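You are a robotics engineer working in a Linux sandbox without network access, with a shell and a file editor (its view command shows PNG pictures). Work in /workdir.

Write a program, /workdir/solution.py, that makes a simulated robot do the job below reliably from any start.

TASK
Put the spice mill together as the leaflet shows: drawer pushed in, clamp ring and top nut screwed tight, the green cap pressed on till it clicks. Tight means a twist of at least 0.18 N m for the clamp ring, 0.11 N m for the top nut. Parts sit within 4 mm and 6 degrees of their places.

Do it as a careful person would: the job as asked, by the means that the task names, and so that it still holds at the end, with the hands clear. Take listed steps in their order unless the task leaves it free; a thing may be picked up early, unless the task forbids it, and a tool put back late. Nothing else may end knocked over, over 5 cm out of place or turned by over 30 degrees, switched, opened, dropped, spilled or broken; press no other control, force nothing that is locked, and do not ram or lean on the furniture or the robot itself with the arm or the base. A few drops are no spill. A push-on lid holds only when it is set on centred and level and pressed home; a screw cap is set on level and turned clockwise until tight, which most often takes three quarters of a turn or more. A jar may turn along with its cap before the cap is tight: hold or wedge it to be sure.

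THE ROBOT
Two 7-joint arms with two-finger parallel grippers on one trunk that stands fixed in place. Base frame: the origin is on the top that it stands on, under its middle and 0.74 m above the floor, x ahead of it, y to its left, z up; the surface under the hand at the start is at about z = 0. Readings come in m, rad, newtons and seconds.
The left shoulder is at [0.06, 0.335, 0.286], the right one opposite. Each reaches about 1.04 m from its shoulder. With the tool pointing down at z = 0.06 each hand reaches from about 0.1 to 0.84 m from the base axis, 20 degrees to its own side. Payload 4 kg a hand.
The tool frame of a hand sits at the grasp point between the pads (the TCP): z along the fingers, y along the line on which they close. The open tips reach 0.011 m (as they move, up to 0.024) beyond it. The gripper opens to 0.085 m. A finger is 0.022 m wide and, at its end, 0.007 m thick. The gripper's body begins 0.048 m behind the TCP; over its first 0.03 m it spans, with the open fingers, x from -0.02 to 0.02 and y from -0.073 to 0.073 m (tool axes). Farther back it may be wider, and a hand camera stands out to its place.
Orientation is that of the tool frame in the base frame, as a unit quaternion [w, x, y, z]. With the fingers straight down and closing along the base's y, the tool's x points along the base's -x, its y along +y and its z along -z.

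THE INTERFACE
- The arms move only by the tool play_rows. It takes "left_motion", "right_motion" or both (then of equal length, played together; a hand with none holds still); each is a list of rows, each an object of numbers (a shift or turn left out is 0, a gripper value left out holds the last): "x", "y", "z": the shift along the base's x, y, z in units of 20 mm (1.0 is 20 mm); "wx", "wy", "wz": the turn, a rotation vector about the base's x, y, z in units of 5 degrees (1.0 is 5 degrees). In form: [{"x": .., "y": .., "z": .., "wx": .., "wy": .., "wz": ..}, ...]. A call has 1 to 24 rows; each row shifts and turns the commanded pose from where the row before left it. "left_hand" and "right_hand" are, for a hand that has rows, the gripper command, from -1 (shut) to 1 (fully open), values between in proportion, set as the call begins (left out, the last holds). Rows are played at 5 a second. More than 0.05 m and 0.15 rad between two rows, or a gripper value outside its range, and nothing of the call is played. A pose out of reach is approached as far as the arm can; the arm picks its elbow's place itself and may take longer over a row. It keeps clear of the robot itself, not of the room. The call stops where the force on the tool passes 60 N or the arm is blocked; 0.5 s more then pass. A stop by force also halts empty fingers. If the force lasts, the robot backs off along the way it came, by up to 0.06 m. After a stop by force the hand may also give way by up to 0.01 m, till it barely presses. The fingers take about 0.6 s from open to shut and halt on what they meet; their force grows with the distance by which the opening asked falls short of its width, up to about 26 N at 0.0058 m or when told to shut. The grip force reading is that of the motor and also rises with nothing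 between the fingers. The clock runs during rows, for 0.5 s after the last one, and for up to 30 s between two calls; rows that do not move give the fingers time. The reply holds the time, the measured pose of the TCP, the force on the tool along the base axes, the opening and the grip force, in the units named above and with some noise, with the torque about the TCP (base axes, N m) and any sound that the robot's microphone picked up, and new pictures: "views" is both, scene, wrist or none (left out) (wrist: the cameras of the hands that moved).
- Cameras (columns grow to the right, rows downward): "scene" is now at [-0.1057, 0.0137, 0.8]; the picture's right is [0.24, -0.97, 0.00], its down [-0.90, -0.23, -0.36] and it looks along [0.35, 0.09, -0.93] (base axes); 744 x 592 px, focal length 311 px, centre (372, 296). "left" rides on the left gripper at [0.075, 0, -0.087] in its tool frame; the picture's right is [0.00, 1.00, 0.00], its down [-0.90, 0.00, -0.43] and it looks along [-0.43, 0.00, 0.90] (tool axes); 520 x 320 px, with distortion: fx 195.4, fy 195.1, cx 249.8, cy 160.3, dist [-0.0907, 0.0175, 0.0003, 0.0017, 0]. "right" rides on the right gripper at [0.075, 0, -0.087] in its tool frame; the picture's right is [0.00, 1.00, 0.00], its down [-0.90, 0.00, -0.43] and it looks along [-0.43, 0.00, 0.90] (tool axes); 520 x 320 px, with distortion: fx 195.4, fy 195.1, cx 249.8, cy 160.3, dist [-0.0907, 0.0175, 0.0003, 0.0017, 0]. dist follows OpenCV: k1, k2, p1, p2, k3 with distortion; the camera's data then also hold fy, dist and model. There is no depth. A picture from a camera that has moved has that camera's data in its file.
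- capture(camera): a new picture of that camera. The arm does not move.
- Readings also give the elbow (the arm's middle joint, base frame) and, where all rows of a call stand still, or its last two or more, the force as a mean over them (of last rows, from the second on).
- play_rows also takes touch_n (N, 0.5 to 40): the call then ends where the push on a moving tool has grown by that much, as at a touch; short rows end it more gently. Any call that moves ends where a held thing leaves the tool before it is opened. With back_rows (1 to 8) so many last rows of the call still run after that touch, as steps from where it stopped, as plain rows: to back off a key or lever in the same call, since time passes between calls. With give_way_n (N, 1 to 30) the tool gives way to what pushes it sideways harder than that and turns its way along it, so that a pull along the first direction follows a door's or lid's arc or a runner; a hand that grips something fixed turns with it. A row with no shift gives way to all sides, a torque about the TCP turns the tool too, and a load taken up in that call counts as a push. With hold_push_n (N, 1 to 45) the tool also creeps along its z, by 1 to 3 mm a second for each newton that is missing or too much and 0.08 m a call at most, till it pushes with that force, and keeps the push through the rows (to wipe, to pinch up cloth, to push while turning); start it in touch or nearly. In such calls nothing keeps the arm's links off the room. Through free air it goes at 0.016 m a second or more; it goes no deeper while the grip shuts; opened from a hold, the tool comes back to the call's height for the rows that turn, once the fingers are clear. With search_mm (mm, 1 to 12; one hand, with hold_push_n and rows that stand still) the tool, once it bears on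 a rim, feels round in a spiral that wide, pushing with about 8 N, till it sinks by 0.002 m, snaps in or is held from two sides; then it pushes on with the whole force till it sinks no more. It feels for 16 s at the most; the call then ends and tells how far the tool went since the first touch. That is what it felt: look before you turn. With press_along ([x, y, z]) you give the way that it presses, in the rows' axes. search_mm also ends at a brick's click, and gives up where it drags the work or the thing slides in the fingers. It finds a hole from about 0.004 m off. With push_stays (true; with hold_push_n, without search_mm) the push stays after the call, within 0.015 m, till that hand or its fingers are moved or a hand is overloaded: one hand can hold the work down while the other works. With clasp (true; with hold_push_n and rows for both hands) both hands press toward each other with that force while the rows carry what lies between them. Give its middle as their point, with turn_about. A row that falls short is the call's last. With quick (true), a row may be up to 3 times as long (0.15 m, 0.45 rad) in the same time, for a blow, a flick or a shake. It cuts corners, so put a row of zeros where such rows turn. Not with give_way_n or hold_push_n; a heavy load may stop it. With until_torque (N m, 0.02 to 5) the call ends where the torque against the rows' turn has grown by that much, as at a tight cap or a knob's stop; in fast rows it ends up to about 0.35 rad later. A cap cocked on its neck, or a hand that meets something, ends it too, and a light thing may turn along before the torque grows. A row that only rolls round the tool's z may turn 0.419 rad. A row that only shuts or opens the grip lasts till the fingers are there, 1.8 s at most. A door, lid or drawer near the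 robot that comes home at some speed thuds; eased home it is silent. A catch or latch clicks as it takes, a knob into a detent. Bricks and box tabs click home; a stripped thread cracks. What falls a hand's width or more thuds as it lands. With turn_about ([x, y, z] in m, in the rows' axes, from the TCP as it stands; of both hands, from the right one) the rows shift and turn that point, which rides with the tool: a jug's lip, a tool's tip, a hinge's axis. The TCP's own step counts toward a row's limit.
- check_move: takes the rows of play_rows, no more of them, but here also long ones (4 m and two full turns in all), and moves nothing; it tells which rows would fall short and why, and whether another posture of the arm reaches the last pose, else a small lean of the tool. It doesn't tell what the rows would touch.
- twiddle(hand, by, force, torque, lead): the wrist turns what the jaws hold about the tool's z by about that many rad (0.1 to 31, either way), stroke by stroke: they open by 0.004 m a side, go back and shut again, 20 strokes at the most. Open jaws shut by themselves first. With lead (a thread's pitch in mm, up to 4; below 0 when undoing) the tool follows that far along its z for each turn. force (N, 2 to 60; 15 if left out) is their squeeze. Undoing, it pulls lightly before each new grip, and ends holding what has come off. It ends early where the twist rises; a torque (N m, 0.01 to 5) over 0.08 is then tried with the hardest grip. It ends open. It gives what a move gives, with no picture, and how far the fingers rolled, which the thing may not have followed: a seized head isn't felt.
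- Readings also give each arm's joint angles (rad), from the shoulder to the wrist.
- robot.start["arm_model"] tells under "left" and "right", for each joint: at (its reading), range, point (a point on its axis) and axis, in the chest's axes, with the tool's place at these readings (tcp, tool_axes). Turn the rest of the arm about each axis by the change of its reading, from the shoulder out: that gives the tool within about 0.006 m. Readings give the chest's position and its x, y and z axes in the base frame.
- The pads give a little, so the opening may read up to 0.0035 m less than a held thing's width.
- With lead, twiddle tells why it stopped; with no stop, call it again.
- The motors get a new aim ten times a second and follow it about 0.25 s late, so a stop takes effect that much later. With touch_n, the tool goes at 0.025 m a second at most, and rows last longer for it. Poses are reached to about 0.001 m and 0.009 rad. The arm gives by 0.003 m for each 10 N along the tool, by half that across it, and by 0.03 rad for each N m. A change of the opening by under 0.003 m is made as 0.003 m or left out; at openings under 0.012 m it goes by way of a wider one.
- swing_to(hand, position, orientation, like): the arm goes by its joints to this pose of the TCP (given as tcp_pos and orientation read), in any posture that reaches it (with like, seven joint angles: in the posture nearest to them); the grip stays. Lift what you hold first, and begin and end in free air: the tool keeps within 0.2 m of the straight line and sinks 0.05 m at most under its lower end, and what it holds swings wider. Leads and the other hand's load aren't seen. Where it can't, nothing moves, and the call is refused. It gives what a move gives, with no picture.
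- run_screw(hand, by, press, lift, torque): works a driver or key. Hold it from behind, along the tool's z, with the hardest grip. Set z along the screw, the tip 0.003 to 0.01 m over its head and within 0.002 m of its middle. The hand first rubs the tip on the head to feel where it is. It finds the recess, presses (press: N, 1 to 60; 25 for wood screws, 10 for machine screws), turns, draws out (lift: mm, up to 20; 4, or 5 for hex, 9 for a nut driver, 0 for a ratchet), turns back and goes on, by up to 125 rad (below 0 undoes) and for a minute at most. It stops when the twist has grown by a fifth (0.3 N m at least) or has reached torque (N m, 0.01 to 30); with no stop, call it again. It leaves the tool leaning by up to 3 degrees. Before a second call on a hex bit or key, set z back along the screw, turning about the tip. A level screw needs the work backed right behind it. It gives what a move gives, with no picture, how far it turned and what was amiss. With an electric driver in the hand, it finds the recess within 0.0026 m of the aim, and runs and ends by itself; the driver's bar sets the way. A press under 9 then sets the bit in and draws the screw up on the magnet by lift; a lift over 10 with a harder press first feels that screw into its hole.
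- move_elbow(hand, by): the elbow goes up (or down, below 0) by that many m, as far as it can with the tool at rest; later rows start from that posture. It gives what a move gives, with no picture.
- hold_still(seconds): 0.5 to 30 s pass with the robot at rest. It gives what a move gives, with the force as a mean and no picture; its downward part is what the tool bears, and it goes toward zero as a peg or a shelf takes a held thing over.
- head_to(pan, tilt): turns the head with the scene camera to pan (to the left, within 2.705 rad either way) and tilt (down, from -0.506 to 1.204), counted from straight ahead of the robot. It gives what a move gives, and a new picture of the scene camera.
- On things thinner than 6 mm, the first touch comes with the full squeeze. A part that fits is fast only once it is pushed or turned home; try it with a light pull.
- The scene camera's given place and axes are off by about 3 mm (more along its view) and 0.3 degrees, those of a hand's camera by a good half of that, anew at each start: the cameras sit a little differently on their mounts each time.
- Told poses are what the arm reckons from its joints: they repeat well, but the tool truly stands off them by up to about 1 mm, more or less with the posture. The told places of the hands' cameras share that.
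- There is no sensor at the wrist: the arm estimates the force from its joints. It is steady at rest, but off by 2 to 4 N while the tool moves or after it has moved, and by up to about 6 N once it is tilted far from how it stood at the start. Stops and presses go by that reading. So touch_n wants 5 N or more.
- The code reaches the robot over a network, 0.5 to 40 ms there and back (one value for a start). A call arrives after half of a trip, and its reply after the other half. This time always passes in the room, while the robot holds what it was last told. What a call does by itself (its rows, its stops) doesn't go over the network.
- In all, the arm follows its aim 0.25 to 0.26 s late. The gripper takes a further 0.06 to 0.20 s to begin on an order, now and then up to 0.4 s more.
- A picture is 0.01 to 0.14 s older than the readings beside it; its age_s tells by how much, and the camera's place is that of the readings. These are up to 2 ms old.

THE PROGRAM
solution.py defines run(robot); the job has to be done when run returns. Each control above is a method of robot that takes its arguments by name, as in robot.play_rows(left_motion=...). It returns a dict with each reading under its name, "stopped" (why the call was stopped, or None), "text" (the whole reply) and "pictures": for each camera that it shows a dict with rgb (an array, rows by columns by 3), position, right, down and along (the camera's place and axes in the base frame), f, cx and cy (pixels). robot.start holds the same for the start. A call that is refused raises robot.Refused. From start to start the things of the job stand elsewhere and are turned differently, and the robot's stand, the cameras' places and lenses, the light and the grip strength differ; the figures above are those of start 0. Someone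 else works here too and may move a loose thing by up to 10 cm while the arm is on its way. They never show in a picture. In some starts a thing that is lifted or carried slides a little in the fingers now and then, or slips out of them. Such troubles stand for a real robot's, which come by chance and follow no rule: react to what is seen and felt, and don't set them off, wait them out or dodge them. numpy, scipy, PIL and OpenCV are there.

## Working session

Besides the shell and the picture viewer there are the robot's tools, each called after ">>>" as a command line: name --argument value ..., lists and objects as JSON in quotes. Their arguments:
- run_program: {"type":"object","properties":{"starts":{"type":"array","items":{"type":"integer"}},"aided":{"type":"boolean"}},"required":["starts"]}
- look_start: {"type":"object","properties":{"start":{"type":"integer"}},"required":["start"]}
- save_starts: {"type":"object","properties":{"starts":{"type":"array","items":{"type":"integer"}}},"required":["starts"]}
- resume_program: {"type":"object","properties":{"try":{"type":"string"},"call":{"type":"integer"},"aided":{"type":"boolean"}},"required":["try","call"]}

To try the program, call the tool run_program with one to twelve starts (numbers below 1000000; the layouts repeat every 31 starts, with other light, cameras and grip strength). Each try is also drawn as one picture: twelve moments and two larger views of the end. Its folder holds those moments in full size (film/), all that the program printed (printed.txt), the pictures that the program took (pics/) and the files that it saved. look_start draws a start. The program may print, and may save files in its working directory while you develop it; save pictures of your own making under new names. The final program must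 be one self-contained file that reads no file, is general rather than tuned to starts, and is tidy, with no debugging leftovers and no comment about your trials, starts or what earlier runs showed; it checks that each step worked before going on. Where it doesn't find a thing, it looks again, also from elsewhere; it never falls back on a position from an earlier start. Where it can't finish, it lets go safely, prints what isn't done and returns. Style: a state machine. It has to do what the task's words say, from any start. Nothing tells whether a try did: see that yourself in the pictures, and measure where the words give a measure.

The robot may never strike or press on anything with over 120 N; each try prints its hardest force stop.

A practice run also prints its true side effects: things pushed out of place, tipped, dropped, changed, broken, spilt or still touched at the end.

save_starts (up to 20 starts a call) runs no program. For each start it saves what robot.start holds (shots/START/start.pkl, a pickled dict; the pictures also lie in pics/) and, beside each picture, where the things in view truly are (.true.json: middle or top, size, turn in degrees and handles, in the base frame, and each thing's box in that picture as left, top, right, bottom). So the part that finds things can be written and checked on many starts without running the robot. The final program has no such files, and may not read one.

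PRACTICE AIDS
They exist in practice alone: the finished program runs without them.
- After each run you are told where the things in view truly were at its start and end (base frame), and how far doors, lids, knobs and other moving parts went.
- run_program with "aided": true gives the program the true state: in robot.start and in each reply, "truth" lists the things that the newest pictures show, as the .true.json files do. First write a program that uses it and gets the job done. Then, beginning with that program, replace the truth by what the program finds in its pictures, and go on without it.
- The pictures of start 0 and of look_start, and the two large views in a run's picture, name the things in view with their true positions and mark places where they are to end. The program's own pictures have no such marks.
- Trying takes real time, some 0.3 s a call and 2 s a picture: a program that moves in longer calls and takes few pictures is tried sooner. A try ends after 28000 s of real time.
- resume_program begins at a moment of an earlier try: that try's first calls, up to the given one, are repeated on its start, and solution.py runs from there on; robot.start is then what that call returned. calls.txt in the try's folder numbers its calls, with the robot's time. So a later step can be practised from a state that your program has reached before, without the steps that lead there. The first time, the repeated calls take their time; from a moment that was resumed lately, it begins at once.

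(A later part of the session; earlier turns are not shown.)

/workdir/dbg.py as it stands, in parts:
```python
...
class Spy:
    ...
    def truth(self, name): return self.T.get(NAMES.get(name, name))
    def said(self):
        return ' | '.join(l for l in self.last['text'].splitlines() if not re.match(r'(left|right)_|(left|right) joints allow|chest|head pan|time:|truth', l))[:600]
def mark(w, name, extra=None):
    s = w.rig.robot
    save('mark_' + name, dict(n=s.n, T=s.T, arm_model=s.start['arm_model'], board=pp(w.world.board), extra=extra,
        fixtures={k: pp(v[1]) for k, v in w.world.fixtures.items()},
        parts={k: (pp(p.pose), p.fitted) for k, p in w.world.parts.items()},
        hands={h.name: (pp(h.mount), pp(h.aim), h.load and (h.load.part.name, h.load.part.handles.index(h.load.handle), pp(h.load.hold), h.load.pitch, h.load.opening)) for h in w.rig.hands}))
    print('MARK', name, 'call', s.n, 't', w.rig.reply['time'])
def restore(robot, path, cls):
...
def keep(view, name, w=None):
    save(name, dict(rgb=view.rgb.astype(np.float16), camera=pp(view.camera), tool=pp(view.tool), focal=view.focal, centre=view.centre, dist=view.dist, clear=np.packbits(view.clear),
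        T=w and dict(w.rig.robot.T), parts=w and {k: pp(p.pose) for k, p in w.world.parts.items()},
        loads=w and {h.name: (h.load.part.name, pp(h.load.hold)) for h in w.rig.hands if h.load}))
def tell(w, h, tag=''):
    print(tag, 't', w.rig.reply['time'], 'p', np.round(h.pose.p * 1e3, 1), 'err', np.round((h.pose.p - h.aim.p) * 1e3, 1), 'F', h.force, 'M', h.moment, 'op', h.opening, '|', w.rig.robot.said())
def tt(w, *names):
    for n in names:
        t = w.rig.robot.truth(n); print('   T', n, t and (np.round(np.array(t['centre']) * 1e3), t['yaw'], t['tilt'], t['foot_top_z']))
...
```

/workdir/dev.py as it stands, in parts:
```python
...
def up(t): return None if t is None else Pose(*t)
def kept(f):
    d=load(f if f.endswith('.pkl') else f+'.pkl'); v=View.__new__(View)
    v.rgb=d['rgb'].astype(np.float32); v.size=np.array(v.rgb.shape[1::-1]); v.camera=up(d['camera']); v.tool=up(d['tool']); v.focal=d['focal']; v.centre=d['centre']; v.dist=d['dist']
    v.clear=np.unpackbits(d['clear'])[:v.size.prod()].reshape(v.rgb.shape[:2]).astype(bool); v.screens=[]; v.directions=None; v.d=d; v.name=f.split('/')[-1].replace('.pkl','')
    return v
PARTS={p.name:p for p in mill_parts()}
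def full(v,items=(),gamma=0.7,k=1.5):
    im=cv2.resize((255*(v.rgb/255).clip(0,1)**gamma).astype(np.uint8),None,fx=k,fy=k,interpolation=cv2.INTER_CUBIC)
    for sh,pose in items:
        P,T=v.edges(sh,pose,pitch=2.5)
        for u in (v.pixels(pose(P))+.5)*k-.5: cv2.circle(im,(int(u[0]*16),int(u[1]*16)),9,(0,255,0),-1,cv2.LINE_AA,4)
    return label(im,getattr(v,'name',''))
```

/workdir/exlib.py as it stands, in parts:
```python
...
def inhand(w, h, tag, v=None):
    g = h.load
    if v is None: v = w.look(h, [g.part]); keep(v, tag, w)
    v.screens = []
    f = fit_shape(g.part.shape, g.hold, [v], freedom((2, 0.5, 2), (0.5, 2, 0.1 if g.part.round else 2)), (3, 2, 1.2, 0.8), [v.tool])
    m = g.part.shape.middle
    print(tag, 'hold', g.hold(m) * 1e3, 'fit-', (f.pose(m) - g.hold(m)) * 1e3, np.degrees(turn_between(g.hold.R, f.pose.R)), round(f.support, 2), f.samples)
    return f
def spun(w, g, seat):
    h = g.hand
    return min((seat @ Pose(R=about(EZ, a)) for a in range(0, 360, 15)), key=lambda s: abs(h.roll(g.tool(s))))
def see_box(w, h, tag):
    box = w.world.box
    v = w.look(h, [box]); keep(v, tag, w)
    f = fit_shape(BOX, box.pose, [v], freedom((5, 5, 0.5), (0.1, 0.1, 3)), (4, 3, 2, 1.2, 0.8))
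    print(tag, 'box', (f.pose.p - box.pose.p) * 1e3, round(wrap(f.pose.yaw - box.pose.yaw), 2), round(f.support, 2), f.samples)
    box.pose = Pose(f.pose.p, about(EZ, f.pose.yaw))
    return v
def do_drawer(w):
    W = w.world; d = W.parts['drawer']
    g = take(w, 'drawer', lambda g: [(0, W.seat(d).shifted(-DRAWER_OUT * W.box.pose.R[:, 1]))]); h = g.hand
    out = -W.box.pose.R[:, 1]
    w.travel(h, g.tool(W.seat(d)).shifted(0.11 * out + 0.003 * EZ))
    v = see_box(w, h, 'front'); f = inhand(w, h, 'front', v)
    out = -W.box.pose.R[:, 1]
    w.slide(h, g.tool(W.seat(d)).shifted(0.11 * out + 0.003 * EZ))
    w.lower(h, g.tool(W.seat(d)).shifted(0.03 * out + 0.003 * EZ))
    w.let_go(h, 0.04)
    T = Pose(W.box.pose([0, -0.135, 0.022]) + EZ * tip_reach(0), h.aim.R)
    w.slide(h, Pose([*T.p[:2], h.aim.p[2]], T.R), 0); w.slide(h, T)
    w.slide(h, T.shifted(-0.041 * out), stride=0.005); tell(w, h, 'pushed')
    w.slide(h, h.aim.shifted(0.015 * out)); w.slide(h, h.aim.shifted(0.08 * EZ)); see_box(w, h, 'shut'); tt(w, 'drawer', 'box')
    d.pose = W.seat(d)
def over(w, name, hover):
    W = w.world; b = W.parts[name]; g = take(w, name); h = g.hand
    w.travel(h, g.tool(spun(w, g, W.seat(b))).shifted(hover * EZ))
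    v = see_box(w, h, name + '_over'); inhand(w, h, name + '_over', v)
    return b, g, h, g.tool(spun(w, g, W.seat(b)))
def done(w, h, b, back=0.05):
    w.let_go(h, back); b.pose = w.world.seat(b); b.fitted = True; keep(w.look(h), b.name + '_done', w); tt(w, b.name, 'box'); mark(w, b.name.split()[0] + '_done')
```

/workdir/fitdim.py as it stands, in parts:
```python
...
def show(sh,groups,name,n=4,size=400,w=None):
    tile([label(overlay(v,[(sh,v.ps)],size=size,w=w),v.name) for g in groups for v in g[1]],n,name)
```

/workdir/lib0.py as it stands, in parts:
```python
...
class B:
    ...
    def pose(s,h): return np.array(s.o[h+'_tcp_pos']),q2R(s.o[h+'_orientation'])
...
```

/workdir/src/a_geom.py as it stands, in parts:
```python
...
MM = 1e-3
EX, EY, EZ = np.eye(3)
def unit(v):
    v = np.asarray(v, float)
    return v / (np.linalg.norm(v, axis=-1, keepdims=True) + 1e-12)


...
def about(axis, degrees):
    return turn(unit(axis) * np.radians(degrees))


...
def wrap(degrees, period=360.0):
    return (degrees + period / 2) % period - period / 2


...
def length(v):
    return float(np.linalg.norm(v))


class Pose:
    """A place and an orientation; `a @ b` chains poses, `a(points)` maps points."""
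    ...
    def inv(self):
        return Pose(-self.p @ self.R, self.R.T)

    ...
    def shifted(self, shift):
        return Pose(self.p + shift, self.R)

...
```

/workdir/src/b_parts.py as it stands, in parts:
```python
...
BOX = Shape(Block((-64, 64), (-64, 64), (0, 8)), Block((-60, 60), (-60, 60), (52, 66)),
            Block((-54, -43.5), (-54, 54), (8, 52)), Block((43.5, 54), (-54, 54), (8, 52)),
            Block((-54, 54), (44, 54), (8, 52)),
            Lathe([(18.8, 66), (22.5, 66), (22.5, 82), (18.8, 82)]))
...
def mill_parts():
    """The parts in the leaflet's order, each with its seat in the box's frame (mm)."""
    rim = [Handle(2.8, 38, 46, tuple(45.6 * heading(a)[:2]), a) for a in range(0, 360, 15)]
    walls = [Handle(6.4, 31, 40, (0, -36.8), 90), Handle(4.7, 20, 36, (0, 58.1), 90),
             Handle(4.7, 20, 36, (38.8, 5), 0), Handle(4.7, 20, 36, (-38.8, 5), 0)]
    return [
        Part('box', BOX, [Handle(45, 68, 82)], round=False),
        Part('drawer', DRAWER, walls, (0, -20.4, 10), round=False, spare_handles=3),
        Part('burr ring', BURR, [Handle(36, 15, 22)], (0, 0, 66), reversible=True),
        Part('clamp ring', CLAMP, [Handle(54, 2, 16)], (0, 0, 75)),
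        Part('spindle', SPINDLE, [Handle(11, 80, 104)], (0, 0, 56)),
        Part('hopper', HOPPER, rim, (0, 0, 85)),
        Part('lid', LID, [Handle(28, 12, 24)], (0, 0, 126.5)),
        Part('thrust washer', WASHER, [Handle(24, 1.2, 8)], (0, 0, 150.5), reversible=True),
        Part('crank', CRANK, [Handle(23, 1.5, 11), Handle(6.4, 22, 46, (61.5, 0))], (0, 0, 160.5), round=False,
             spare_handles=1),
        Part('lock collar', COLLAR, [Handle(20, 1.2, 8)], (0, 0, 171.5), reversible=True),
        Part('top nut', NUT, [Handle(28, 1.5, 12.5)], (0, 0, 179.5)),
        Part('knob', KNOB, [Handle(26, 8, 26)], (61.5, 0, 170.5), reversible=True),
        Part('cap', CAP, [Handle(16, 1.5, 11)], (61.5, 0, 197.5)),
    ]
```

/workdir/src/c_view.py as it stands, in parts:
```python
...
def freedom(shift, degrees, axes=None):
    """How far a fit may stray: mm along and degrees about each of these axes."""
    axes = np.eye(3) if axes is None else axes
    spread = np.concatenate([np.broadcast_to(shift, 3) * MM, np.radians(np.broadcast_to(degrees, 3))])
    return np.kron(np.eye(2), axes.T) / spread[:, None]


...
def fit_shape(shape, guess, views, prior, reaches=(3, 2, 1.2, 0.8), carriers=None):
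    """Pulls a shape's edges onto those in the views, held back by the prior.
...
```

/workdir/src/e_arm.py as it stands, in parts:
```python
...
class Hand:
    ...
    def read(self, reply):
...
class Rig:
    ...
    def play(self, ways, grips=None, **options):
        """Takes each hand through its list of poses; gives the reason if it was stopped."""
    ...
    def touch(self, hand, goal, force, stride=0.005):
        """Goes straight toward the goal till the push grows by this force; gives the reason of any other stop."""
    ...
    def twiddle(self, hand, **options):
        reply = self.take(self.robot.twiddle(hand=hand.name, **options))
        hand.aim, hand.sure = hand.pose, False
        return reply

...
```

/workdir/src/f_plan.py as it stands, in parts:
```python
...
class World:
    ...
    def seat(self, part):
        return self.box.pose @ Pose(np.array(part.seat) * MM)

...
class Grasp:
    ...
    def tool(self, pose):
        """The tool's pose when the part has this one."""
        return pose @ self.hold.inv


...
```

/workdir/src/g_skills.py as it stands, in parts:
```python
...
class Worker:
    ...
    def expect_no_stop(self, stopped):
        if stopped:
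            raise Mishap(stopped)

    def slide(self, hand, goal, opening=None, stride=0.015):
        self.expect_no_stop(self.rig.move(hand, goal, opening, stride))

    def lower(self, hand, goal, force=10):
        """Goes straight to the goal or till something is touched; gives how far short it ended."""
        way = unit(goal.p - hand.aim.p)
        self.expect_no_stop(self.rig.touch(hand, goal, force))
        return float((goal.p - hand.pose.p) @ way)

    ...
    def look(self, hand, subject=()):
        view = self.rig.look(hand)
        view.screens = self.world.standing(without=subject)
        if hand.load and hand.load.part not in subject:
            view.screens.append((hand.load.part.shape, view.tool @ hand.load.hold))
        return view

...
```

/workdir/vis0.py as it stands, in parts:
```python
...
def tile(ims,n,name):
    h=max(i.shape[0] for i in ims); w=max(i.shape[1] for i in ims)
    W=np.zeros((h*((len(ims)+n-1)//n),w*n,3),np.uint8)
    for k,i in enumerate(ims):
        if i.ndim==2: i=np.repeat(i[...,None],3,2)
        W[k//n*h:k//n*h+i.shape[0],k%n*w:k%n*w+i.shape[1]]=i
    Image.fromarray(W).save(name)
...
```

```bash
cd /workdir && python3 - <<'E'
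s=open('exlib.py').read()
s=s.replace("freedom((2, 0.5, 2), (0.5, 2, 0.1 if g.part.round else 2))","freedom((2, 0.5, 3), (0.5 if g.part.round else 2, 2, 0.1 if g.part.round else 2))")
s=s.replace("""    v = see_box(w, h, 'front'); f = inhand(w, h, 'front', v)
    out = -W.box.pose.R[:, 1]
    w.slide(h, g.tool(W.seat(d)).shifted(0.11 * out + 0.003 * EZ))
    w.lower(h, g.tool(W.seat(d)).shifted(0.03 * out + 0.003 * EZ))
""","""    v = see_box(w, h, 'front'); f = inhand(w, h, 'front', v); g.hold = f.pose
    out = -W.box.pose.R[:, 1]
    w.slide(h, g.tool(W.seat(d)).shifted(0.11 * out + 0.004 * EZ)); v = see_box(w, h, 'front2'); inhand(w, h, 'front2', v); tt(w, 'drawer', 'box')
    w.lower(h, g.tool(W.seat(d)).shifted(0.03 * out + 0.004 * EZ)); see_box(w, h, 'front3'); tt(w, 'drawer', 'box')
""")
s=s.replace("""    v = w.look(h, [box]); keep(v, tag, w)
    f = fit_shape(BOX""","""    v = w.look(h, [box]); keep(v, tag, w)
    t = w.rig.robot.truth('box'); c = np.array([*t['centre'][:2], 0.012])
    if length(c - box.pose.p) > 0.003 or abs(wrap(t['yaw'] - box.pose.yaw)) > 2: print('BOX MOVED', c - box.pose.p, t['yaw'] - box.pose.yaw); box.pose = Pose(c, about(EZ, t['yaw']))
    f = fit_shape(BOX""")
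open('exlib.py','w').write(s)
E
cat > ex.py <<'E'
def run(robot):
    t0 = time.time(); w, _ = restore(robot, '/workdir/runs/009_start10/mark_calibrated.pkl', Dev); L, R = w.rig.hands; W = w.world
    do_drawer(w)
    b, g, h, T = over(w, 'burr ring', 0.045); w.slide(h, T.shifted(0.02 * EZ)); print(w.lower(h, T.shifted(0.003 * EZ))); done(w, h, b)
    b, g, h, T = over(w, 'clamp ring', 0.06); w.slide(h, T.shifted(0.02 * EZ)); mark(w, 'clamp_over')
    print(w.lower(h, T)); tell(w, h, 'in'); keep(w.look(h), 'clamp_on', w); tt(w, 'clamp ring', 'box')
    for k in range(3):
        w.rig.twiddle(h, by=6.0, force=20, torque=0.25, lead=1.5); tell(w, h, 'tw'); keep(w.look(h), 'clamp_tw%d' % k, w); tt(w, 'clamp ring', 'box')
        if 'fingers rolled: 6' not in w.rig.robot.said() and k: break
    done(w, h, b)
    b, g, h, T = over(w, 'spindle', 0.06); w.slide(h, T.shifted(0.04 * EZ)); print(w.lower(h, T.shifted(-0.002 * EZ))); tell(w, h, 'in'); done(w, h, b, 0.08)
    print(time.time() - t0)
E
./mk
```

```text
(no output)
```

>>> resume_program --try "009_start10" --call 27 --aided true

```text
start 10: the program ran to its end; ended at 247 s after 77 calls; force stops 0; side effects: none; picture: runs/014_start10/film.png
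truly, at the start (base frame, m): spice mill box middle [0.311, 0.1, 0.053], turned 92.0 degrees; mill drawer middle [0.375, 0.387, 0.032], turned 22.0 degrees; burr ring middle [0.22, 0.309, 0.023], turned 34.0 degrees; mill spindle middle [0.39, 0.22, 0.078], turned -90.0 degrees; mill hopper middle [0.459, -0.171, 0.035], turned -78.0 degrees; hopper lid middle [0.365, -0.298, 0.024], turned -90.0 degrees; thrust washer middle [0.446, 0.282, 0.016], turned 127.0 degrees; mill crank middle [0.256, -0.201, 0.035], turned 175.0 degrees; lock collar middle [0.34, 0.29, 0.016], turned -90.0 degrees; crank knob middle [0.15, -0.108, 0.013], turned 73.0 degrees; clamp ring middle [0.165, 0.183, 0.008], turned 162.0 degrees; top nut middle [0.288, -0.148, 0.021], turned -17.0 degrees; knob cap middle [0.245, -0.313, 0.019], turned -169.0 degrees; spice mill leaflet middle [0.58, 0.26, 0.133], turned -90.0 degrees; white work board middle [0.34, 0.07, 0.012], turned -90.0 degrees
truly, at the end (base frame, m): spice mill box middle [0.308, 0.009, 0.053], turned -90.0 degrees; mill drawer middle [0.287, 0.01, 0.042], turned -91.0 degrees; burr ring middle [0.305, 0.006, 0.108], turned -41.0 degrees; mill spindle middle [0.266, -0.038, 0.092], turned 68.0 degrees; mill hopper middle [0.459, -0.171, 0.035], turned -78.0 degrees; hopper lid middle [0.365, -0.298, 0.024], turned -90.0 degrees; thrust washer middle [0.446, 0.282, 0.016], turned 127.0 degrees; mill crank middle [0.256, -0.201, 0.035], turned 175.0 degrees; lock collar middle [0.34, 0.29, 0.016], turned -90.0 degrees; crank knob middle [0.15, -0.108, 0.013], turned 73.0 degrees; clamp ring middle [0.295, -0.005, 0.108], turned -70.0 degrees; top nut middle [0.288, -0.148, 0.021], turned -17.0 degrees; knob cap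 middle [0.245, -0.313, 0.019], turned -169.0 degrees; white work board middle [0.34, 0.07, 0.012], turned -90.0 degrees; yellow t-shirt middle [0.31, -0.497, 0.032], its own corners (two of the hem, then the upper outer ends) [[0.315, -0.576, 0.001], [0.306, -0.504, 0.001], [0.409, -0.448, 0.001], [0.234, -0.552, 0.001]], the middle of its top edge [0.333, -0.413, 0.005], 20% lying open; spice mill leaflet middle [0.58, 0.26, 0.133], turned -90.0 degrees
.6 ] fit- [-0.51  0.06  1.34] [-0.02  1.48 -0.  ] 0.61 141
0.01151083485779152
   T burr ring (array([307.,   8., 100.]), -32.0, 33, [0.079, 0.122])
   T box (array([308.,   9.,  53.]), -90.0, 0, [0.012, 0.094])
MARK burr_done call 72 t 149.3
clamp ring right seen [-0.9   1.15 -0.02] 0.62 open 0.068 pitch 0
taken t 159.0 p [164.2 183.6  58.3] err [ 0.1 -0.5  0.9] F [ 0.4 -0.3 -1. ] M [ 0.09 -0.09  0.02] op 0.054 | 
clamp ring_over box [-0.05 -0.14  0.  ] 0.04 0.69 272
clamp ring_over hold [-0.4  0.  14.6] fit- [-1.47  0.09  1.27] [ 0.    0.73 -0.  ] 0.6 192
MARK clamp_over call 81 t 163.9
0.01481134380950975
in t 165.2 p [308.5   9.5 124.5] err [-0. -0. -0.] F [0.6 0.2 0.3] M [0.12 0.09 0.19] op 0.054 | stopped in row 3 (right hand): the force on the tool changed by as much as was asked; the commanded pose now lies on the row's line, as far along as the tool got
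   T clamp ring (array([308.,   9., 111.]), -121.0, 0, [0.103, 0.119])
   T box (array([308.,   9.,  53.]), -90.0, 0, [0.012, 0.094])
tw t 187.9 p [308.4  10.3 124.4] err [0. 0. 0.] F [-2.2 -0.7  0.4] M [ 0.33 -0.41  0.15] op 0.0684 | fingers rolled: 6.004 | strokes: 3
   T clamp ring (array([308.,   9., 111.]), -105.0, 1, [0.102, 0.119])
   T box (array([308.,   9.,  53.]), -90.0, 0, [0.012, 0.094])
tw t 220.3 p [309.7   8.7 124.5] err [0. 0. 0.] F [-0.4 -0.8 -0.4] M [ 0.38 -0.18  0.09] op 0.0684 | fingers rolled: 6.004 | strokes: 3
   T clamp ring (array([310.,   9., 111.]), -91.0, 3, [0.101, 0.121])
   T box (array([308.,   9.,  53.]), -90.0, 0, [0.012, 0.094])
   T clamp ring (array([310.,   9., 111.]), -91.0, 3, [0.101, 0.121])
   T box (array([308.,   9.,  53.]), -90.0, 0, [0.012, 0.094])
MARK clamp_done call 90 t 223.8
spindle left seen [-1.2  -1.14 -0.01] 0.58 open 0.025 pitch 0
taken t 238.5 p [388.3 219.8 149.4] err [-0.5  0.9 -2.2] F [-1.3 -0.8 -1.6] M [ 0.09 -0.14  0.05] op 0.0108 | 
spindle_over box [-0.74 -0.83 -0.07] 0.26 0.65 182
spindle_over hold [-0.01  0.   37.1 ] fit- [-0.36  0.13  0.15] [ 0.17 -0.74  0.  ] 0.52 186
0.03857252603162699
in t 243.7 p [308.7   9.2 207.2] err [ 1.1  0.8 -0. ] F [ 1.1 -0.8 -1.5] M [ 0.17  0.12 -0.24] op 0.0108 | stopped in row 4 (left hand): the force on the tool changed by as much as was asked; the commanded pose now lies on the row's line, as far along as the tool got
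   T spindle (array([266., -38.,  92.]), 68.0, 114, [0.054, 0.13])
   T box (array([308.,   9.,  53.]), -90.0, 0, [0.012, 0.094])
MARK spindle_done call 104 t 247.1
260.4075381755829
```

```bash
cd /workdir && head -30 runs/014_start10/printed.txt; cat > show.py <<'E'
from dev import *
# usage: show.py run name [name...]  -> overlay + plain crops round the box axis
import sys
def items(v):
    P={k:up(p) for k,p in v.d['parts'].items()}
    it=[(BOX,P['box'])]
    for h,(n,hold) in v.d['loads'].items(): it.append((PARTS[n].shape,v.tool@up(hold)))
    return it
if __name__=='__main__':
    ims=[]
    for f in sys.argv[2:]:
        v=kept('runs/%s/%s'%(sys.argv[1],f)); ims.append(full(v,items(v) if os.environ.get('OV','1')=='1' else ()))
    tile(ims,2,'pics/t.png')
E
python3 show.py 014_start10 "burr ring_over" "burr ring_done" "clamp ring_over" shut
```

```text
drawer left seen [-0.02 -0.21  0.03] 0.58 open 0.0204 pitch 0
RETRY drawer the fingers did not close on the drawer
   T drawer (array([289., 406.,  32.]), 27.0, 0, [0.012, 0.052])
drawer left seen [-0.36 -0.41  0.02] 0.58 open 0.0204 pitch 0
taken t 92.2 p [305.1 371.7 102.9] err [-0.3 -0.6  0.4] F [ 1.4 -0.2 -0.7] M [-0.02  0.2  -0.13] op 0.0067 | 
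front box [ 0.94  0.89 -0.03] -0.23 0.59 230
front hold [  0.36 -37.3   35.54] fit- [ 0.31 -0.11 -1.32] [ 0.84 -0.34  0.01] 0.53 374
front2 box [ 0.06  0.11 -0.05] 0.1 0.6 215
front2 hold [  0.67 -37.41  34.21] fit- [-0.05 -0.03  0.19] [0.23 0.01 0.1 ] 0.53 376
   T drawer (array([179.,  10.,  45.]), -90.0, 0, [0.025, 0.065])
   T box (array([308.,   9.,  53.]), -90.0, 0, [0.012, 0.094])
front3 box [-0.63 -0.5   0.06] 0.15 0.59 310
   T drawer (array([259.,  10.,  45.]), -90.0, 0, [0.025, 0.066])
   T box (array([308.,   9.,  53.]), -90.0, 0, [0.012, 0.094])
pushed t 112.2 p [213.7   9.3  58.1] err [ 0.1  0.3 -0.2] F [-0.4 -0.2  0.9] M [-0.27  0.05  0.07] op 0.0 | 
shut box [0.31 0.03 0.06] -0.04 0.68 382
   T drawer (array([287.,  10.,  42.]), -91.0, 0, [0.022, 0.062])
   T box (array([308.,   9.,  53.]), -90.0, 0, [0.012, 0.094])
burr ring right seen [ 0.35 -0.24 -0.01] 0.43 open 0.05 pitch 0
taken t 140.4 p [220.7 309.3  86.2] err [0.3 0.5 1. ] F [-1.4 -0.4 -2.1] M [ 0.16 -0.32 -0.05] op 0.036 | 
burr ring_over box [0.42 0.29 0.05] -0.21 0.67 288
burr ring_over hold [-0.79  0.   27.6 ] fit- [-0.51  0.06  1.34] [-0.02  1.48 -0.  ] 0.61 141
0.01151083485779152
   T burr ring (array([307.,   8., 100.]), -32.0, 33, [0.079, 0.122])
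   T box (array([308.,   9.,  53.]), -90.0, 0, [0.012, 0.094])
MARK burr_done call 72 t 149.3
clamp ring right seen [-0.9   1.15 -0.02] 0.62 open 0.068 pitch 0
taken t 159.0 p [164.2 183.6  58.3] err [ 0.1 -0.5  0.9] F [ 0.4 -0.3 -1. ] M [ 0.09 -0.09  0.02] op 0.054 | 
clamp ring_over box [-0.05 -0.14  0.  ] 0.04 0.69 272
clamp ring_over hold [-0.4  0.  14.6] fit- [-1.47  0.09  1.27] [ 0.    0.73 -0.  ] 0.6 192
```

View /workdir/pics/t.png

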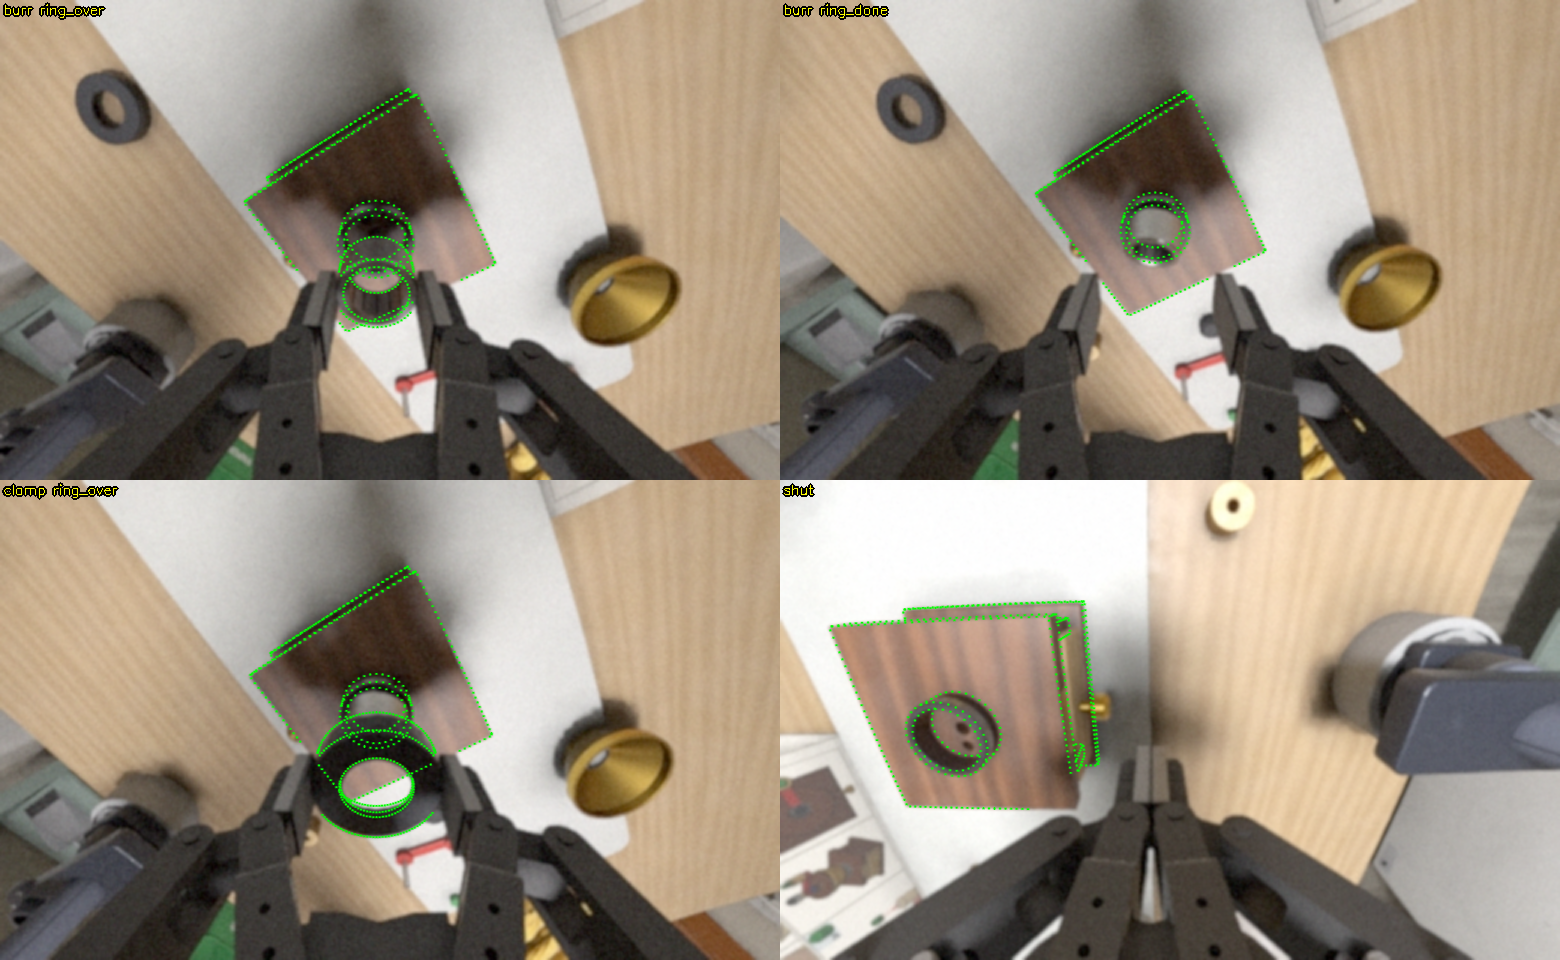

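```bash
cd /workdir && ls runs/010_start10/*.pkl; cat >> exlib.py <<'E'
def search(w, h, mm=4, n=8, tag='search'):
    t = w.rig.reply['time']; p = h.pose.p
    s = w.rig.play({h: [h.aim] * 2}, hold_push_n=n, search_mm=mm)
    print(tag, 'dt', round(w.rig.reply['time'] - t, 1), 'went', (h.pose.p - p) * 1e3, 'F', h.force, '|', w.rig.robot.said())
def resync(w, h, T):
    w.slide(h, T); w.slide(h, T); h.aim, h.sure = h.pose, True; w.slide(h, T)
E
cat > ex.py <<'E'
def run(robot):
    t0 = time.time(); w, _ = restore(robot, '/workdir/runs/010_start10/mark_burr_over.pkl', Dev); L, R = w.rig.hands; W = w.world
    h = R; g = h.load; b = g.part
    for off in ((2, 0), (0, -2), (-3, 1.5), (0, 0)):
        T = g.tool(spun(w, g, W.seat(b)))
        resync(w, h, T.shifted(0.045 * EZ)); v = see_box(w, h, 'o'); f = inhand(w, h, 'o', v); g.hold = Pose(g.hold.p + f.pose(b.shape.middle) - g.hold(b.shape.middle), g.hold.R)
        T = g.tool(spun(w, g, W.seat(b))).shifted(np.array([*off, 0]) * MM)
        w.slide(h, T.shifted(0.02 * EZ)); s = w.lower(h, T.shifted(-0.001 * EZ)); print('OFF', off, 'short', s * 1e3, 'F', h.force)
        search(w, h); print('   rel', (h.pose.p - T.p) * 1e3 + [*off, 0]); w.look(h); tt(w, 'burr ring', 'box')
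        if off != (0, 0): w.slide(h, h.aim.shifted(0.03 * EZ))
    done(w, h, b)
    b, g, h, T = over(w, 'clamp ring', 0.06); w.slide(h, T.shifted(0.02 * EZ)); mark(w, 'clamp_over')
    print(w.lower(h, T)); tell(w, h, 'in'); keep(w.look(h), 'clamp_on', w); tt(w, 'clamp ring', 'box')
    search(w, h); w.look(h); tt(w, 'clamp ring', 'box'); mark(w, 'clamp_on')
    for k in range(3):
        w.rig.twiddle(h, by=6.0, force=20, torque=0.25, lead=1.5); tell(w, h, 'tw'); keep(w.look(h), 'clamp_tw%d' % k, w); tt(w, 'clamp ring', 'box')
        if 'fingers rolled: 6' not in w.rig.robot.said() and k: break
    done(w, h, b)
    print(time.time() - t0)
E
./mk
```

```text
runs/010_start10/burr_in.pkl
runs/010_start10/burr_over.pkl
runs/010_start10/front.pkl
runs/010_start10/half.pkl
runs/010_start10/mark_burr_done.pkl
runs/010_start10/mark_burr_over.pkl
runs/010_start10/mark_drawer_done.pkl
runs/010_start10/mark_drawer_front.pkl
runs/010_start10/see1_drawer.pkl
runs/010_start10/see2_drawer.pkl
runs/010_start10/see3_burr ring.pkl
runs/010_start10/shut.pkl
```

>>> resume_program --try "010_start10" --call 67 --aided true

```text
start 10: the program ran to its end; ended at 290 s after 58 calls; force stops 0; side effects: none; picture: runs/015_start10/film.png
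truly, at the start (base frame, m): spice mill box middle [0.311, 0.1, 0.053], turned 92.0 degrees; mill drawer middle [0.375, 0.387, 0.032], turned 22.0 degrees; burr ring middle [0.22, 0.309, 0.023], turned 34.0 degrees; mill spindle middle [0.39, 0.22, 0.078], turned -90.0 degrees; mill hopper middle [0.459, -0.171, 0.035], turned -78.0 degrees; hopper lid middle [0.365, -0.298, 0.024], turned -90.0 degrees; thrust washer middle [0.446, 0.282, 0.016], turned 127.0 degrees; mill crank middle [0.256, -0.201, 0.035], turned 175.0 degrees; lock collar middle [0.34, 0.29, 0.016], turned -90.0 degrees; crank knob middle [0.15, -0.108, 0.013], turned 73.0 degrees; clamp ring middle [0.165, 0.183, 0.008], turned 162.0 degrees; top nut middle [0.288, -0.148, 0.021], turned -17.0 degrees; knob cap middle [0.245, -0.313, 0.019], turned -169.0 degrees; spice mill leaflet middle [0.58, 0.26, 0.133], turned -90.0 degrees; white work board middle [0.34, 0.07, 0.012], turned -90.0 degrees
truly, at the end (base frame, m): spice mill box middle [0.313, 0.009, 0.053], turned -90.0 degrees; mill drawer middle [0.293, 0.009, 0.042], turned -90.0 degrees; burr ring middle [0.312, 0.007, 0.1], turned -23.0 degrees; mill spindle middle [0.39, 0.22, 0.078], turned -90.0 degrees; mill hopper middle [0.459, -0.171, 0.035], turned -78.0 degrees; hopper lid middle [0.365, -0.298, 0.024], turned -90.0 degrees; thrust washer middle [0.446, 0.282, 0.016], turned 127.0 degrees; mill crank middle [0.257, -0.201, 0.035], turned 175.0 degrees; lock collar middle [0.34, 0.29, 0.016], turned -90.0 degrees; crank knob middle [0.15, -0.108, 0.013], turned 73.0 degrees; clamp ring middle [0.313, 0.008, 0.11], turned -100.0 degrees; top nut middle [0.288, -0.148, 0.021], turned -17.0 degrees; knob cap middle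 [0.245, -0.313, 0.019], turned -169.0 degrees; white work board middle [0.34, 0.07, 0.012], turned -90.0 degrees; checked towel middle [0.325, 0.62, 0.024], its own corners [[0.222, 0.707, 0.005], [0.299, 0.627, 0.001], [0.443, 0.628, 0.001], [0.359, 0.512, 0.002]], 16% lying open; spice mill leaflet middle [0.58, 0.26, 0.133], turned -90.0 degrees
 -1.3]
search dt 12.8 went [-1.2 -2.6 -6.2] F [-0.5 -1.9  0.8] | the right tool went since the first touch: [-0.0009, -0.003, -0.0052] | stopped in row 2 (right hand): it sank and bears again, or is held from two sides; the commanded pose is now the measured one
   rel [-0.77 -3.26  5.96]
   T burr ring (array([312.,   8., 101.]), -26.0, 36, [0.081, 0.121])
   T box (array([313.,   9.,  53.]), -90.0, 0, [0.012, 0.094])
   T burr ring (array([312.,   8., 101.]), -26.0, 36, [0.081, 0.121])
   T box (array([313.,   9.,  53.]), -90.0, 0, [0.012, 0.094])
MARK burr_done call 105 t 206.4
clamp ring right seen [-0.68  1.09 -0.03] 0.61 open 0.068 pitch 0
taken t 216.4 p [165.  184.5  57.8] err [0.7 0.4 0.4] F [-0.3 -0.4  0.3] M [ 0.14 -0.02 -0.03] op 0.054 | 
clamp ring_over box [ 1.5  -0.12  0.03] -0.05 0.69 270
clamp ring_over hold [ 0.   0.  14.3] fit- [-1.39  0.13  1.08] [-0.02  0.76  0.  ] 0.6 192
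MARK clamp_over call 114 t 221.3
0.015379403103140205
in t 222.5 p [313.8  10.3 124.8] err [ 0.2  0.6 -0. ] F [-0.6  0.3 -0.4] M [ 0.19 -0.14  0.06] op 0.054 | stopped in row 3 (right hand): the force on the tool changed by as much as was asked; the commanded pose now lies on the row's line, as far along as the tool got
   T clamp ring (array([314.,  11., 111.]), -120.0, 2, [0.102, 0.12])
   T box (array([313.,   9.,  53.]), -90.0, 0, [0.012, 0.094])
search dt 7.9 went [ 0.6 -2.  -0.4] F [-0.9 -0.1 -0.2] | the right tool went since the first touch: [0.0004, -0.0025, 0.0] | stopped in row 2 (right hand): it sank and bears again, or is held from two sides; the commanded pose is now the measured one
   T clamp ring (array([314.,   8., 111.]), -121.0, 6, [0.1, 0.122])
   T box (array([313.,   9.,  53.]), -90.0, 0, [0.012, 0.094])
MARK clamp_on call 118 t 231.8
tw t 253.9 p [313.    8.8 124.9] err [0. 0. 0.] F [-0.1 -0.7  0.7] M [ 0.38 -0.04  0.26] op 0.0679 | fingers rolled: 6.004 | strokes: 3
   T clamp ring (array([313.,   9., 110.]), -115.0, 4, [0.1, 0.121])
   T box (array([313.,   9.,  53.]), -90.0, 0, [0.012, 0.094])
tw t 286.2 p [313.6   8.3 125.2] err [0. 0. 0.] F [-1.6 -0.7  0.3] M [ 0.37 -0.35  0.2 ] op 0.0676 | fingers rolled: 6.004 | strokes: 3
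   T clamp ring (array([313.,   8., 110.]), -100.0, 6, [0.099, 0.121])
   T box (array([313.,   9.,  53.]), -90.0, 0, [0.012, 0.094])
   T clamp ring (array([313.,   8., 110.]), -100.0, 6, [0.099, 0.121])
   T box (array([313.,   9.,  53.]), -90.0, 0, [0.012, 0.094])
MARK clamp_done call 125 t 289.7
356.28219413757324
```

```bash
cd /workdir && head -40 runs/015_start10/printed.txt | cut -c1-330
```

```text
o box [2.54 0.17 0.01] -0.25 0.69 289
o hold [-0.46  0.   27.7 ] fit- [-0.14  0.08  1.2 ] [ 0.    1.86 -0.  ] 0.69 142
OFF (2, 0) short 14.936815407086621 F [-0.8 -0.6  0.7]
search dt 5.8 went [ -4.   -2.1 -14.6] F [ 0.  -0.9  2.4] | the right tool went since the first touch: [-0.0037, -0.0026, -0.014] | stopped in row 2 (right hand): it sank and bears again, or is held from two sides; the commanded pose is now the measured one
   rel [-1.6  -2.23 -0.66]
   T burr ring (array([312.,   9.,  91.]), -29.0, 4, [0.078, 0.104])
   T box (array([312.,   9.,  53.]), -90.0, 0, [0.012, 0.094])
o box [-0.04 -0.04  0.03] -0.02 0.67 286
o hold [-0.6   0.08 28.9 ] fit- [ 0.64  0.08 -0.62] [-0.01  1.2   0.  ] 0.49 139
OFF (0, -2) short 14.026380751551287 F [-0.9 -2.  -1.3]
search dt 6.2 went [ -1.2  -0.3 -13.1] F [-0.9 -0.3  1.3] | the right tool went since the first touch: [-0.0012, -0.0006, -0.0124] | stopped in row 2 (right hand): it sank and bears again, or is held from two sides; the commanded pose is now the measured one
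   rel [-1.07 -2.08 -0.07]
   T burr ring (array([312.,   9.,  92.]), -30.0, 5, [0.079, 0.105])
   T box (array([312.,   9.,  53.]), -90.0, 0, [0.012, 0.094])
o box [ 0.28  0.29 -0.02] 0.02 0.68 288
o hold [ 0.05  0.16 28.28] fit- [ 0.23  0.02 -0.26] [0.   1.65 0.  ] 0.48 140
OFF (-3, 1.5) short 14.60813090575415 F [-0.1 -1.   0.5]
search dt 7.0 went [  2.5  -3.1 -13.4] F [-1.  -0.3  2.7] | the right tool went since the first touch: [0.0023, -0.0035, -0.0126] | stopped in row 2 (right hand): it sank and bears again, or is held from two sides; the commanded pose is now the measured one
   rel [-0.61 -1.28  0.21]
   T burr ring (array([312.,   9.,  93.]), -29.0, 3, [0.081, 0.105])
   T box (array([312.,   9.,  53.]), -90.0, 0, [0.012, 0.094])
o box [-0.24  0.05  0.02] 0.07 0.67 288
o hold [ 0.27  0.18 28.02] fit- [-0.29 -0.05 -1.37] [0.02 1.59 0.  ] 0.52 139
OFF (0, 0) short 13.164420185579752 F [-0.8 -0.2 -1.3]
search dt 12.8 went [-1.2 -2.6 -6.2] F [-0.5 -1.9  0.8] | the right tool went since the first touch: [-0.0009, -0.003, -0.0052] | stopped in row 2 (right hand): it sank and bears again, or is held from two sides; the commanded pose is now the measured one
   rel [-0.77 -3.26  5.96]
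   T burr ring (array([312.,   8., 101.]), -26.0, 36, [0.081, 0.121])
   T box (array([313.,   9.,  53.]), -90.0, 0, [0.012, 0.094])
   T burr ring (array([312.,   8., 101.]), -26.0, 36, [0.081, 0.121])
   T box (array([313.,   9.,  53.]), -90.0, 0, [0.012, 0.094])
MARK burr_done call 105 t 206.4
clamp ring right seen [-0.68  1.09 -0.03] 0.61 open 0.068 pitch 0
taken t 216.4 p [165.  184.5  57.8] err [0.7 0.4 0.4] F [-0.3 -0.4  0.3] M [ 0.14 -0.02 -0.03] op 0.054 | 
clamp ring_over box [ 1.5  -0.12  0.03] -0.05 0.69 270
clamp ring_over hold [ 0.   0.  14.3] fit- [-1.39  0.13  1.08] [-0.02  0.76  0.  ] 0.6 192
MARK clamp_over call 114 t 221.3
0.015379403103140205
in t 222.5 p [313.8  10.3 124.8] err [ 0.2  0.6 -0. ] F [-0.6  0.3 -0.4] M [ 0.19 -0.14  0.06] op 0.054 | stopped in row 3 (right hand): the force on the tool changed by as much as was asked; the commanded pose now lies on the row's line, as far along as the tool got
   T clamp ring (array([314.,  11., 111.]), -120.0, 2, [0.102, 0.12])
   T box (array([313.,   9.,  53.]), -90.0, 0, [0.012, 0.094])
```

```bash
cd /workdir && sed -i "s/Handle(36, 15, 22)/Handle(36, 8, 22)/" src/b_parts.py && cat >> exlib.py <<'E'
def probe(w, h, goal, n=5, stride=0.001):
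    way = unit(goal.p - h.aim.p); t = w.rig.reply['time']
    w.expect_no_stop(w.rig.touch(h, goal, n, stride)); s = float((goal.p - h.pose.p) @ way)
    print('  probe short', round(s * 1e3, 1), 'xy err', (h.pose.p - goal.p)[:2] * 1e3, 'F', h.force, 'stopped' if w.rig.reply['stopped'] else '', round(w.rig.reply['time'] - t, 1))
    return s
def aim_at(w, g, tag):
    h, b = g.hand, g.part
    v = see_box(w, h, tag); f = inhand(w, h, tag, v)
    return g.tool(spun(w, g, w.world.seat(b)))
E
cat > ex.py <<'E'
def run(robot):
    t0 = time.time(); w, _ = restore(robot, '/workdir/runs/010_start10/mark_drawer_done.pkl', Dev); L, R = w.rig.hands; W = w.world
    b, g, h, T = over(w, 'burr ring', 0.045)
    offs = ((0, 0), (0, 0), (0.8, 0), (-0.8, 0), (0, 0.8), (0, -0.8), (-1.6, 0), (1.6, 0), (0, 2), (0, 0))
    for k, off in enumerate(offs):
        T0 = g.tool(spun(w, g, W.seat(b))); T = T0 @ Pose(np.array([*off, 0]) * MM)
        w.slide(h, T.shifted(0.019 * EZ)); print('OFF', off, 'err', T0.inv(h.pose.p)[:2] * 1e3)
        s = probe(w, h, T.shifted(0.010 * EZ))
        if s > 0.0015: search(w, h, 3, 6)
        print('   rel', T0.inv(h.pose.p) * 1e3); w.look(h); tt(w, 'burr ring')
        if k < len(offs) - 1:
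            resync(w, h, T0.shifted(0.045 * EZ)); aim_at(w, g, 'o%d' % k)
    done(w, h, b)
    b, g, h, T = over(w, 'clamp ring', 0.06); w.slide(h, T.shifted(0.012 * EZ)); mark(w, 'clamp_over')
    probe(w, h, T); tell(w, h, 'in'); keep(w.look(h), 'clamp_on', w); tt(w, 'clamp ring', 'box')
    search(w, h, 3, 6); w.look(h); tt(w, 'clamp ring', 'box'); mark(w, 'clamp_on')
    for k in range(3):
        w.rig.twiddle(h, by=6.0, force=20, torque=0.25, lead=1.5); tell(w, h, 'tw'); keep(w.look(h), 'clamp_tw%d' % k, w); tt(w, 'clamp ring', 'box')
        if 'fingers rolled: 6' not in w.rig.robot.said() and k: break
    done(w, h, b)
    print(time.time() - t0)
E
./mk
```

```text
(no output)
```

>>> resume_program --try "010_start10" --call 56 --aided true

```text
start 10: the program ran to its end; ended at 370 s after 109 calls; force stops 0; side effects: none; picture: runs/016_start10/film.png
truly, at the start (base frame, m): spice mill box middle [0.311, 0.1, 0.053], turned 92.0 degrees; mill drawer middle [0.375, 0.387, 0.032], turned 22.0 degrees; burr ring middle [0.22, 0.309, 0.023], turned 34.0 degrees; mill spindle middle [0.39, 0.22, 0.078], turned -90.0 degrees; mill hopper middle [0.459, -0.171, 0.035], turned -78.0 degrees; hopper lid middle [0.365, -0.298, 0.024], turned -90.0 degrees; thrust washer middle [0.446, 0.282, 0.016], turned 127.0 degrees; mill crank middle [0.256, -0.201, 0.035], turned 175.0 degrees; lock collar middle [0.34, 0.29, 0.016], turned -90.0 degrees; crank knob middle [0.15, -0.108, 0.013], turned 73.0 degrees; clamp ring middle [0.165, 0.183, 0.008], turned 162.0 degrees; top nut middle [0.288, -0.148, 0.021], turned -17.0 degrees; knob cap middle [0.245, -0.313, 0.019], turned -169.0 degrees; spice mill leaflet middle [0.58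, 0.26, 0.133], turned -90.0 degrees; white work board middle [0.34, 0.07, 0.012], turned -90.0 degrees
truly, at the end (base frame, m): spice mill box middle [0.312, 0.01, 0.053], turned -90.0 degrees; mill drawer middle [0.292, 0.01, 0.042], turned -90.0 degrees; burr ring middle [0.311, 0.008, 0.1], turned -45.0 degrees; mill spindle middle [0.39, 0.22, 0.078], turned -90.0 degrees; mill hopper middle [0.459, -0.171, 0.035], turned -78.0 degrees; hopper lid middle [0.365, -0.298, 0.024], turned -90.0 degrees; thrust washer middle [0.446, 0.282, 0.016], turned 127.0 degrees; mill crank middle [0.257, -0.2, 0.035], turned 175.0 degrees; lock collar middle [0.34, 0.29, 0.016], turned -90.0 degrees; crank knob middle [0.15, -0.108, 0.013], turned 73.0 degrees; clamp ring middle [0.309, 0.029, 0.104], turned 41.0 degrees; top nut middle [0.288, -0.148, 0.021], turned -17.0 degrees; knob cap middle [0.245, -0.313, 0.019], turned -169.0 degrees; white work board middle [0.34, 0.07, 0.012], turned -90.0 degrees; checked towel middle [0.325, 0.62, 0.024], its own corners [[0.222, 0.707, 0.005], [0.299, 0.627, 0.001], [0.443, 0.628, 0.001], [0.359, 0.512, 0.002]], 16% lying open; spice mill leaflet middle [0.58, 0.26, 0.133], turned -90.0 degrees
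.5 -1.7 -3. ] F [-0.1 -0.2  1.4] | the right tool went since the first touch: [-0.0007, -0.002, -0.0031] | stopped in row 2 (right hand): it sank and bears again, or is held from two sides; the commanded pose is now the measured one
   rel [-1.73  0.19 -8.55]
   T burr ring (array([312.,   8., 100.]), -28.0, 28, [0.081, 0.118])
   T burr ring (array([312.,   8., 100.]), -28.0, 28, [0.082, 0.118])
   T box (array([312.,   9.,  53.]), -90.0, 0, [0.012, 0.094])
MARK burr_done call 145 t 285.1
clamp ring right seen [-1.01  1.22 -0.02] 0.63 open 0.068 pitch 0
taken t 295.0 p [163.6 184.6  58.5] err [-0.4  0.4  1.1] F [-0.9 -0.8 -2.1] M [ 0.33 -0.2   0.1 ] op 0.0536 | 
clamp ring_over box [ 0.01 -0.01 -0.02] -0.06 0.69 275
clamp ring_over hold [ 0.43  0.   14.7 ] fit- [-1.07  0.1   2.14] [-0.03  1.04 -0.  ] 0.59 195
MARK clamp_over call 154 t 300.1
  probe short 15.3 xy err [-0.03 -0.34] F [-0.4 -2.5  0.9] stopped 1.3
in t 301.4 p [312.4   9.1 125.1] err [-0.  -0.3  0. ] F [-0.4 -2.5  0.9] M [ 0.41 -0.22  0.07] op 0.0536 | stopped in row 4 (right hand): the force on the tool changed by as much as was asked; the commanded pose now lies on the row's line, as far along as the tool got
   T clamp ring (array([312.,  10., 110.]), -127.0, 1, [0.102, 0.119])
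   T box (array([312.,  10.,  53.]), -90.0, 0, [0.012, 0.094])
search dt 6.6 went [ 0.2 -0.6 -0.7] F [-0.6 -1.4  0.4] | the right tool went since the first touch: [0.0003, -0.0006, -0.0006] | stopped in row 2 (right hand): it sank and bears again, or is held from two sides; the commanded pose is now the measured one
   T clamp ring (array([312.,   9., 110.]), -128.0, 4, [0.1, 0.12])
   T box (array([312.,  10.,  53.]), -90.0, 0, [0.012, 0.094])
MARK clamp_on call 158 t 309.4
tw t 331.5 p [311.7   9.6 126.3] err [0. 0. 0.] F [-1.2 -1.2  0.6] M [ 0.31 -0.34  0.06] op 0.0679 | fingers rolled: 6.004 | strokes: 3
   T clamp ring (array([312.,   9., 109.]), -113.0, 18, [0.092, 0.126])
   T box (array([312.,  10.,  53.]), -91.0, 0, [0.012, 0.094])
tw t 366.0 p [310.8  18.4 153.8] err [0. 0. 0.] F [ 0.4 -2.5  0. ] M [0.38 0.01 0.21] op 0.0 | fingers rolled: 4.189 | strokes: 2 | stopped: the grip shut on nothing
   T clamp ring (array([309.,  29., 104.]), 41.0, 53, [0.069, 0.139])
   T box (array([312.,  10.,  53.]), -90.0, 0, [0.012, 0.094])
   T clamp ring (array([309.,  29., 104.]), 41.0, 53, [0.069, 0.139])
   T box (array([312.,  10.,  53.]), -90.0, 0, [0.012, 0.094])
MARK clamp_done call 165 t 370.3
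612.3315420150757
```

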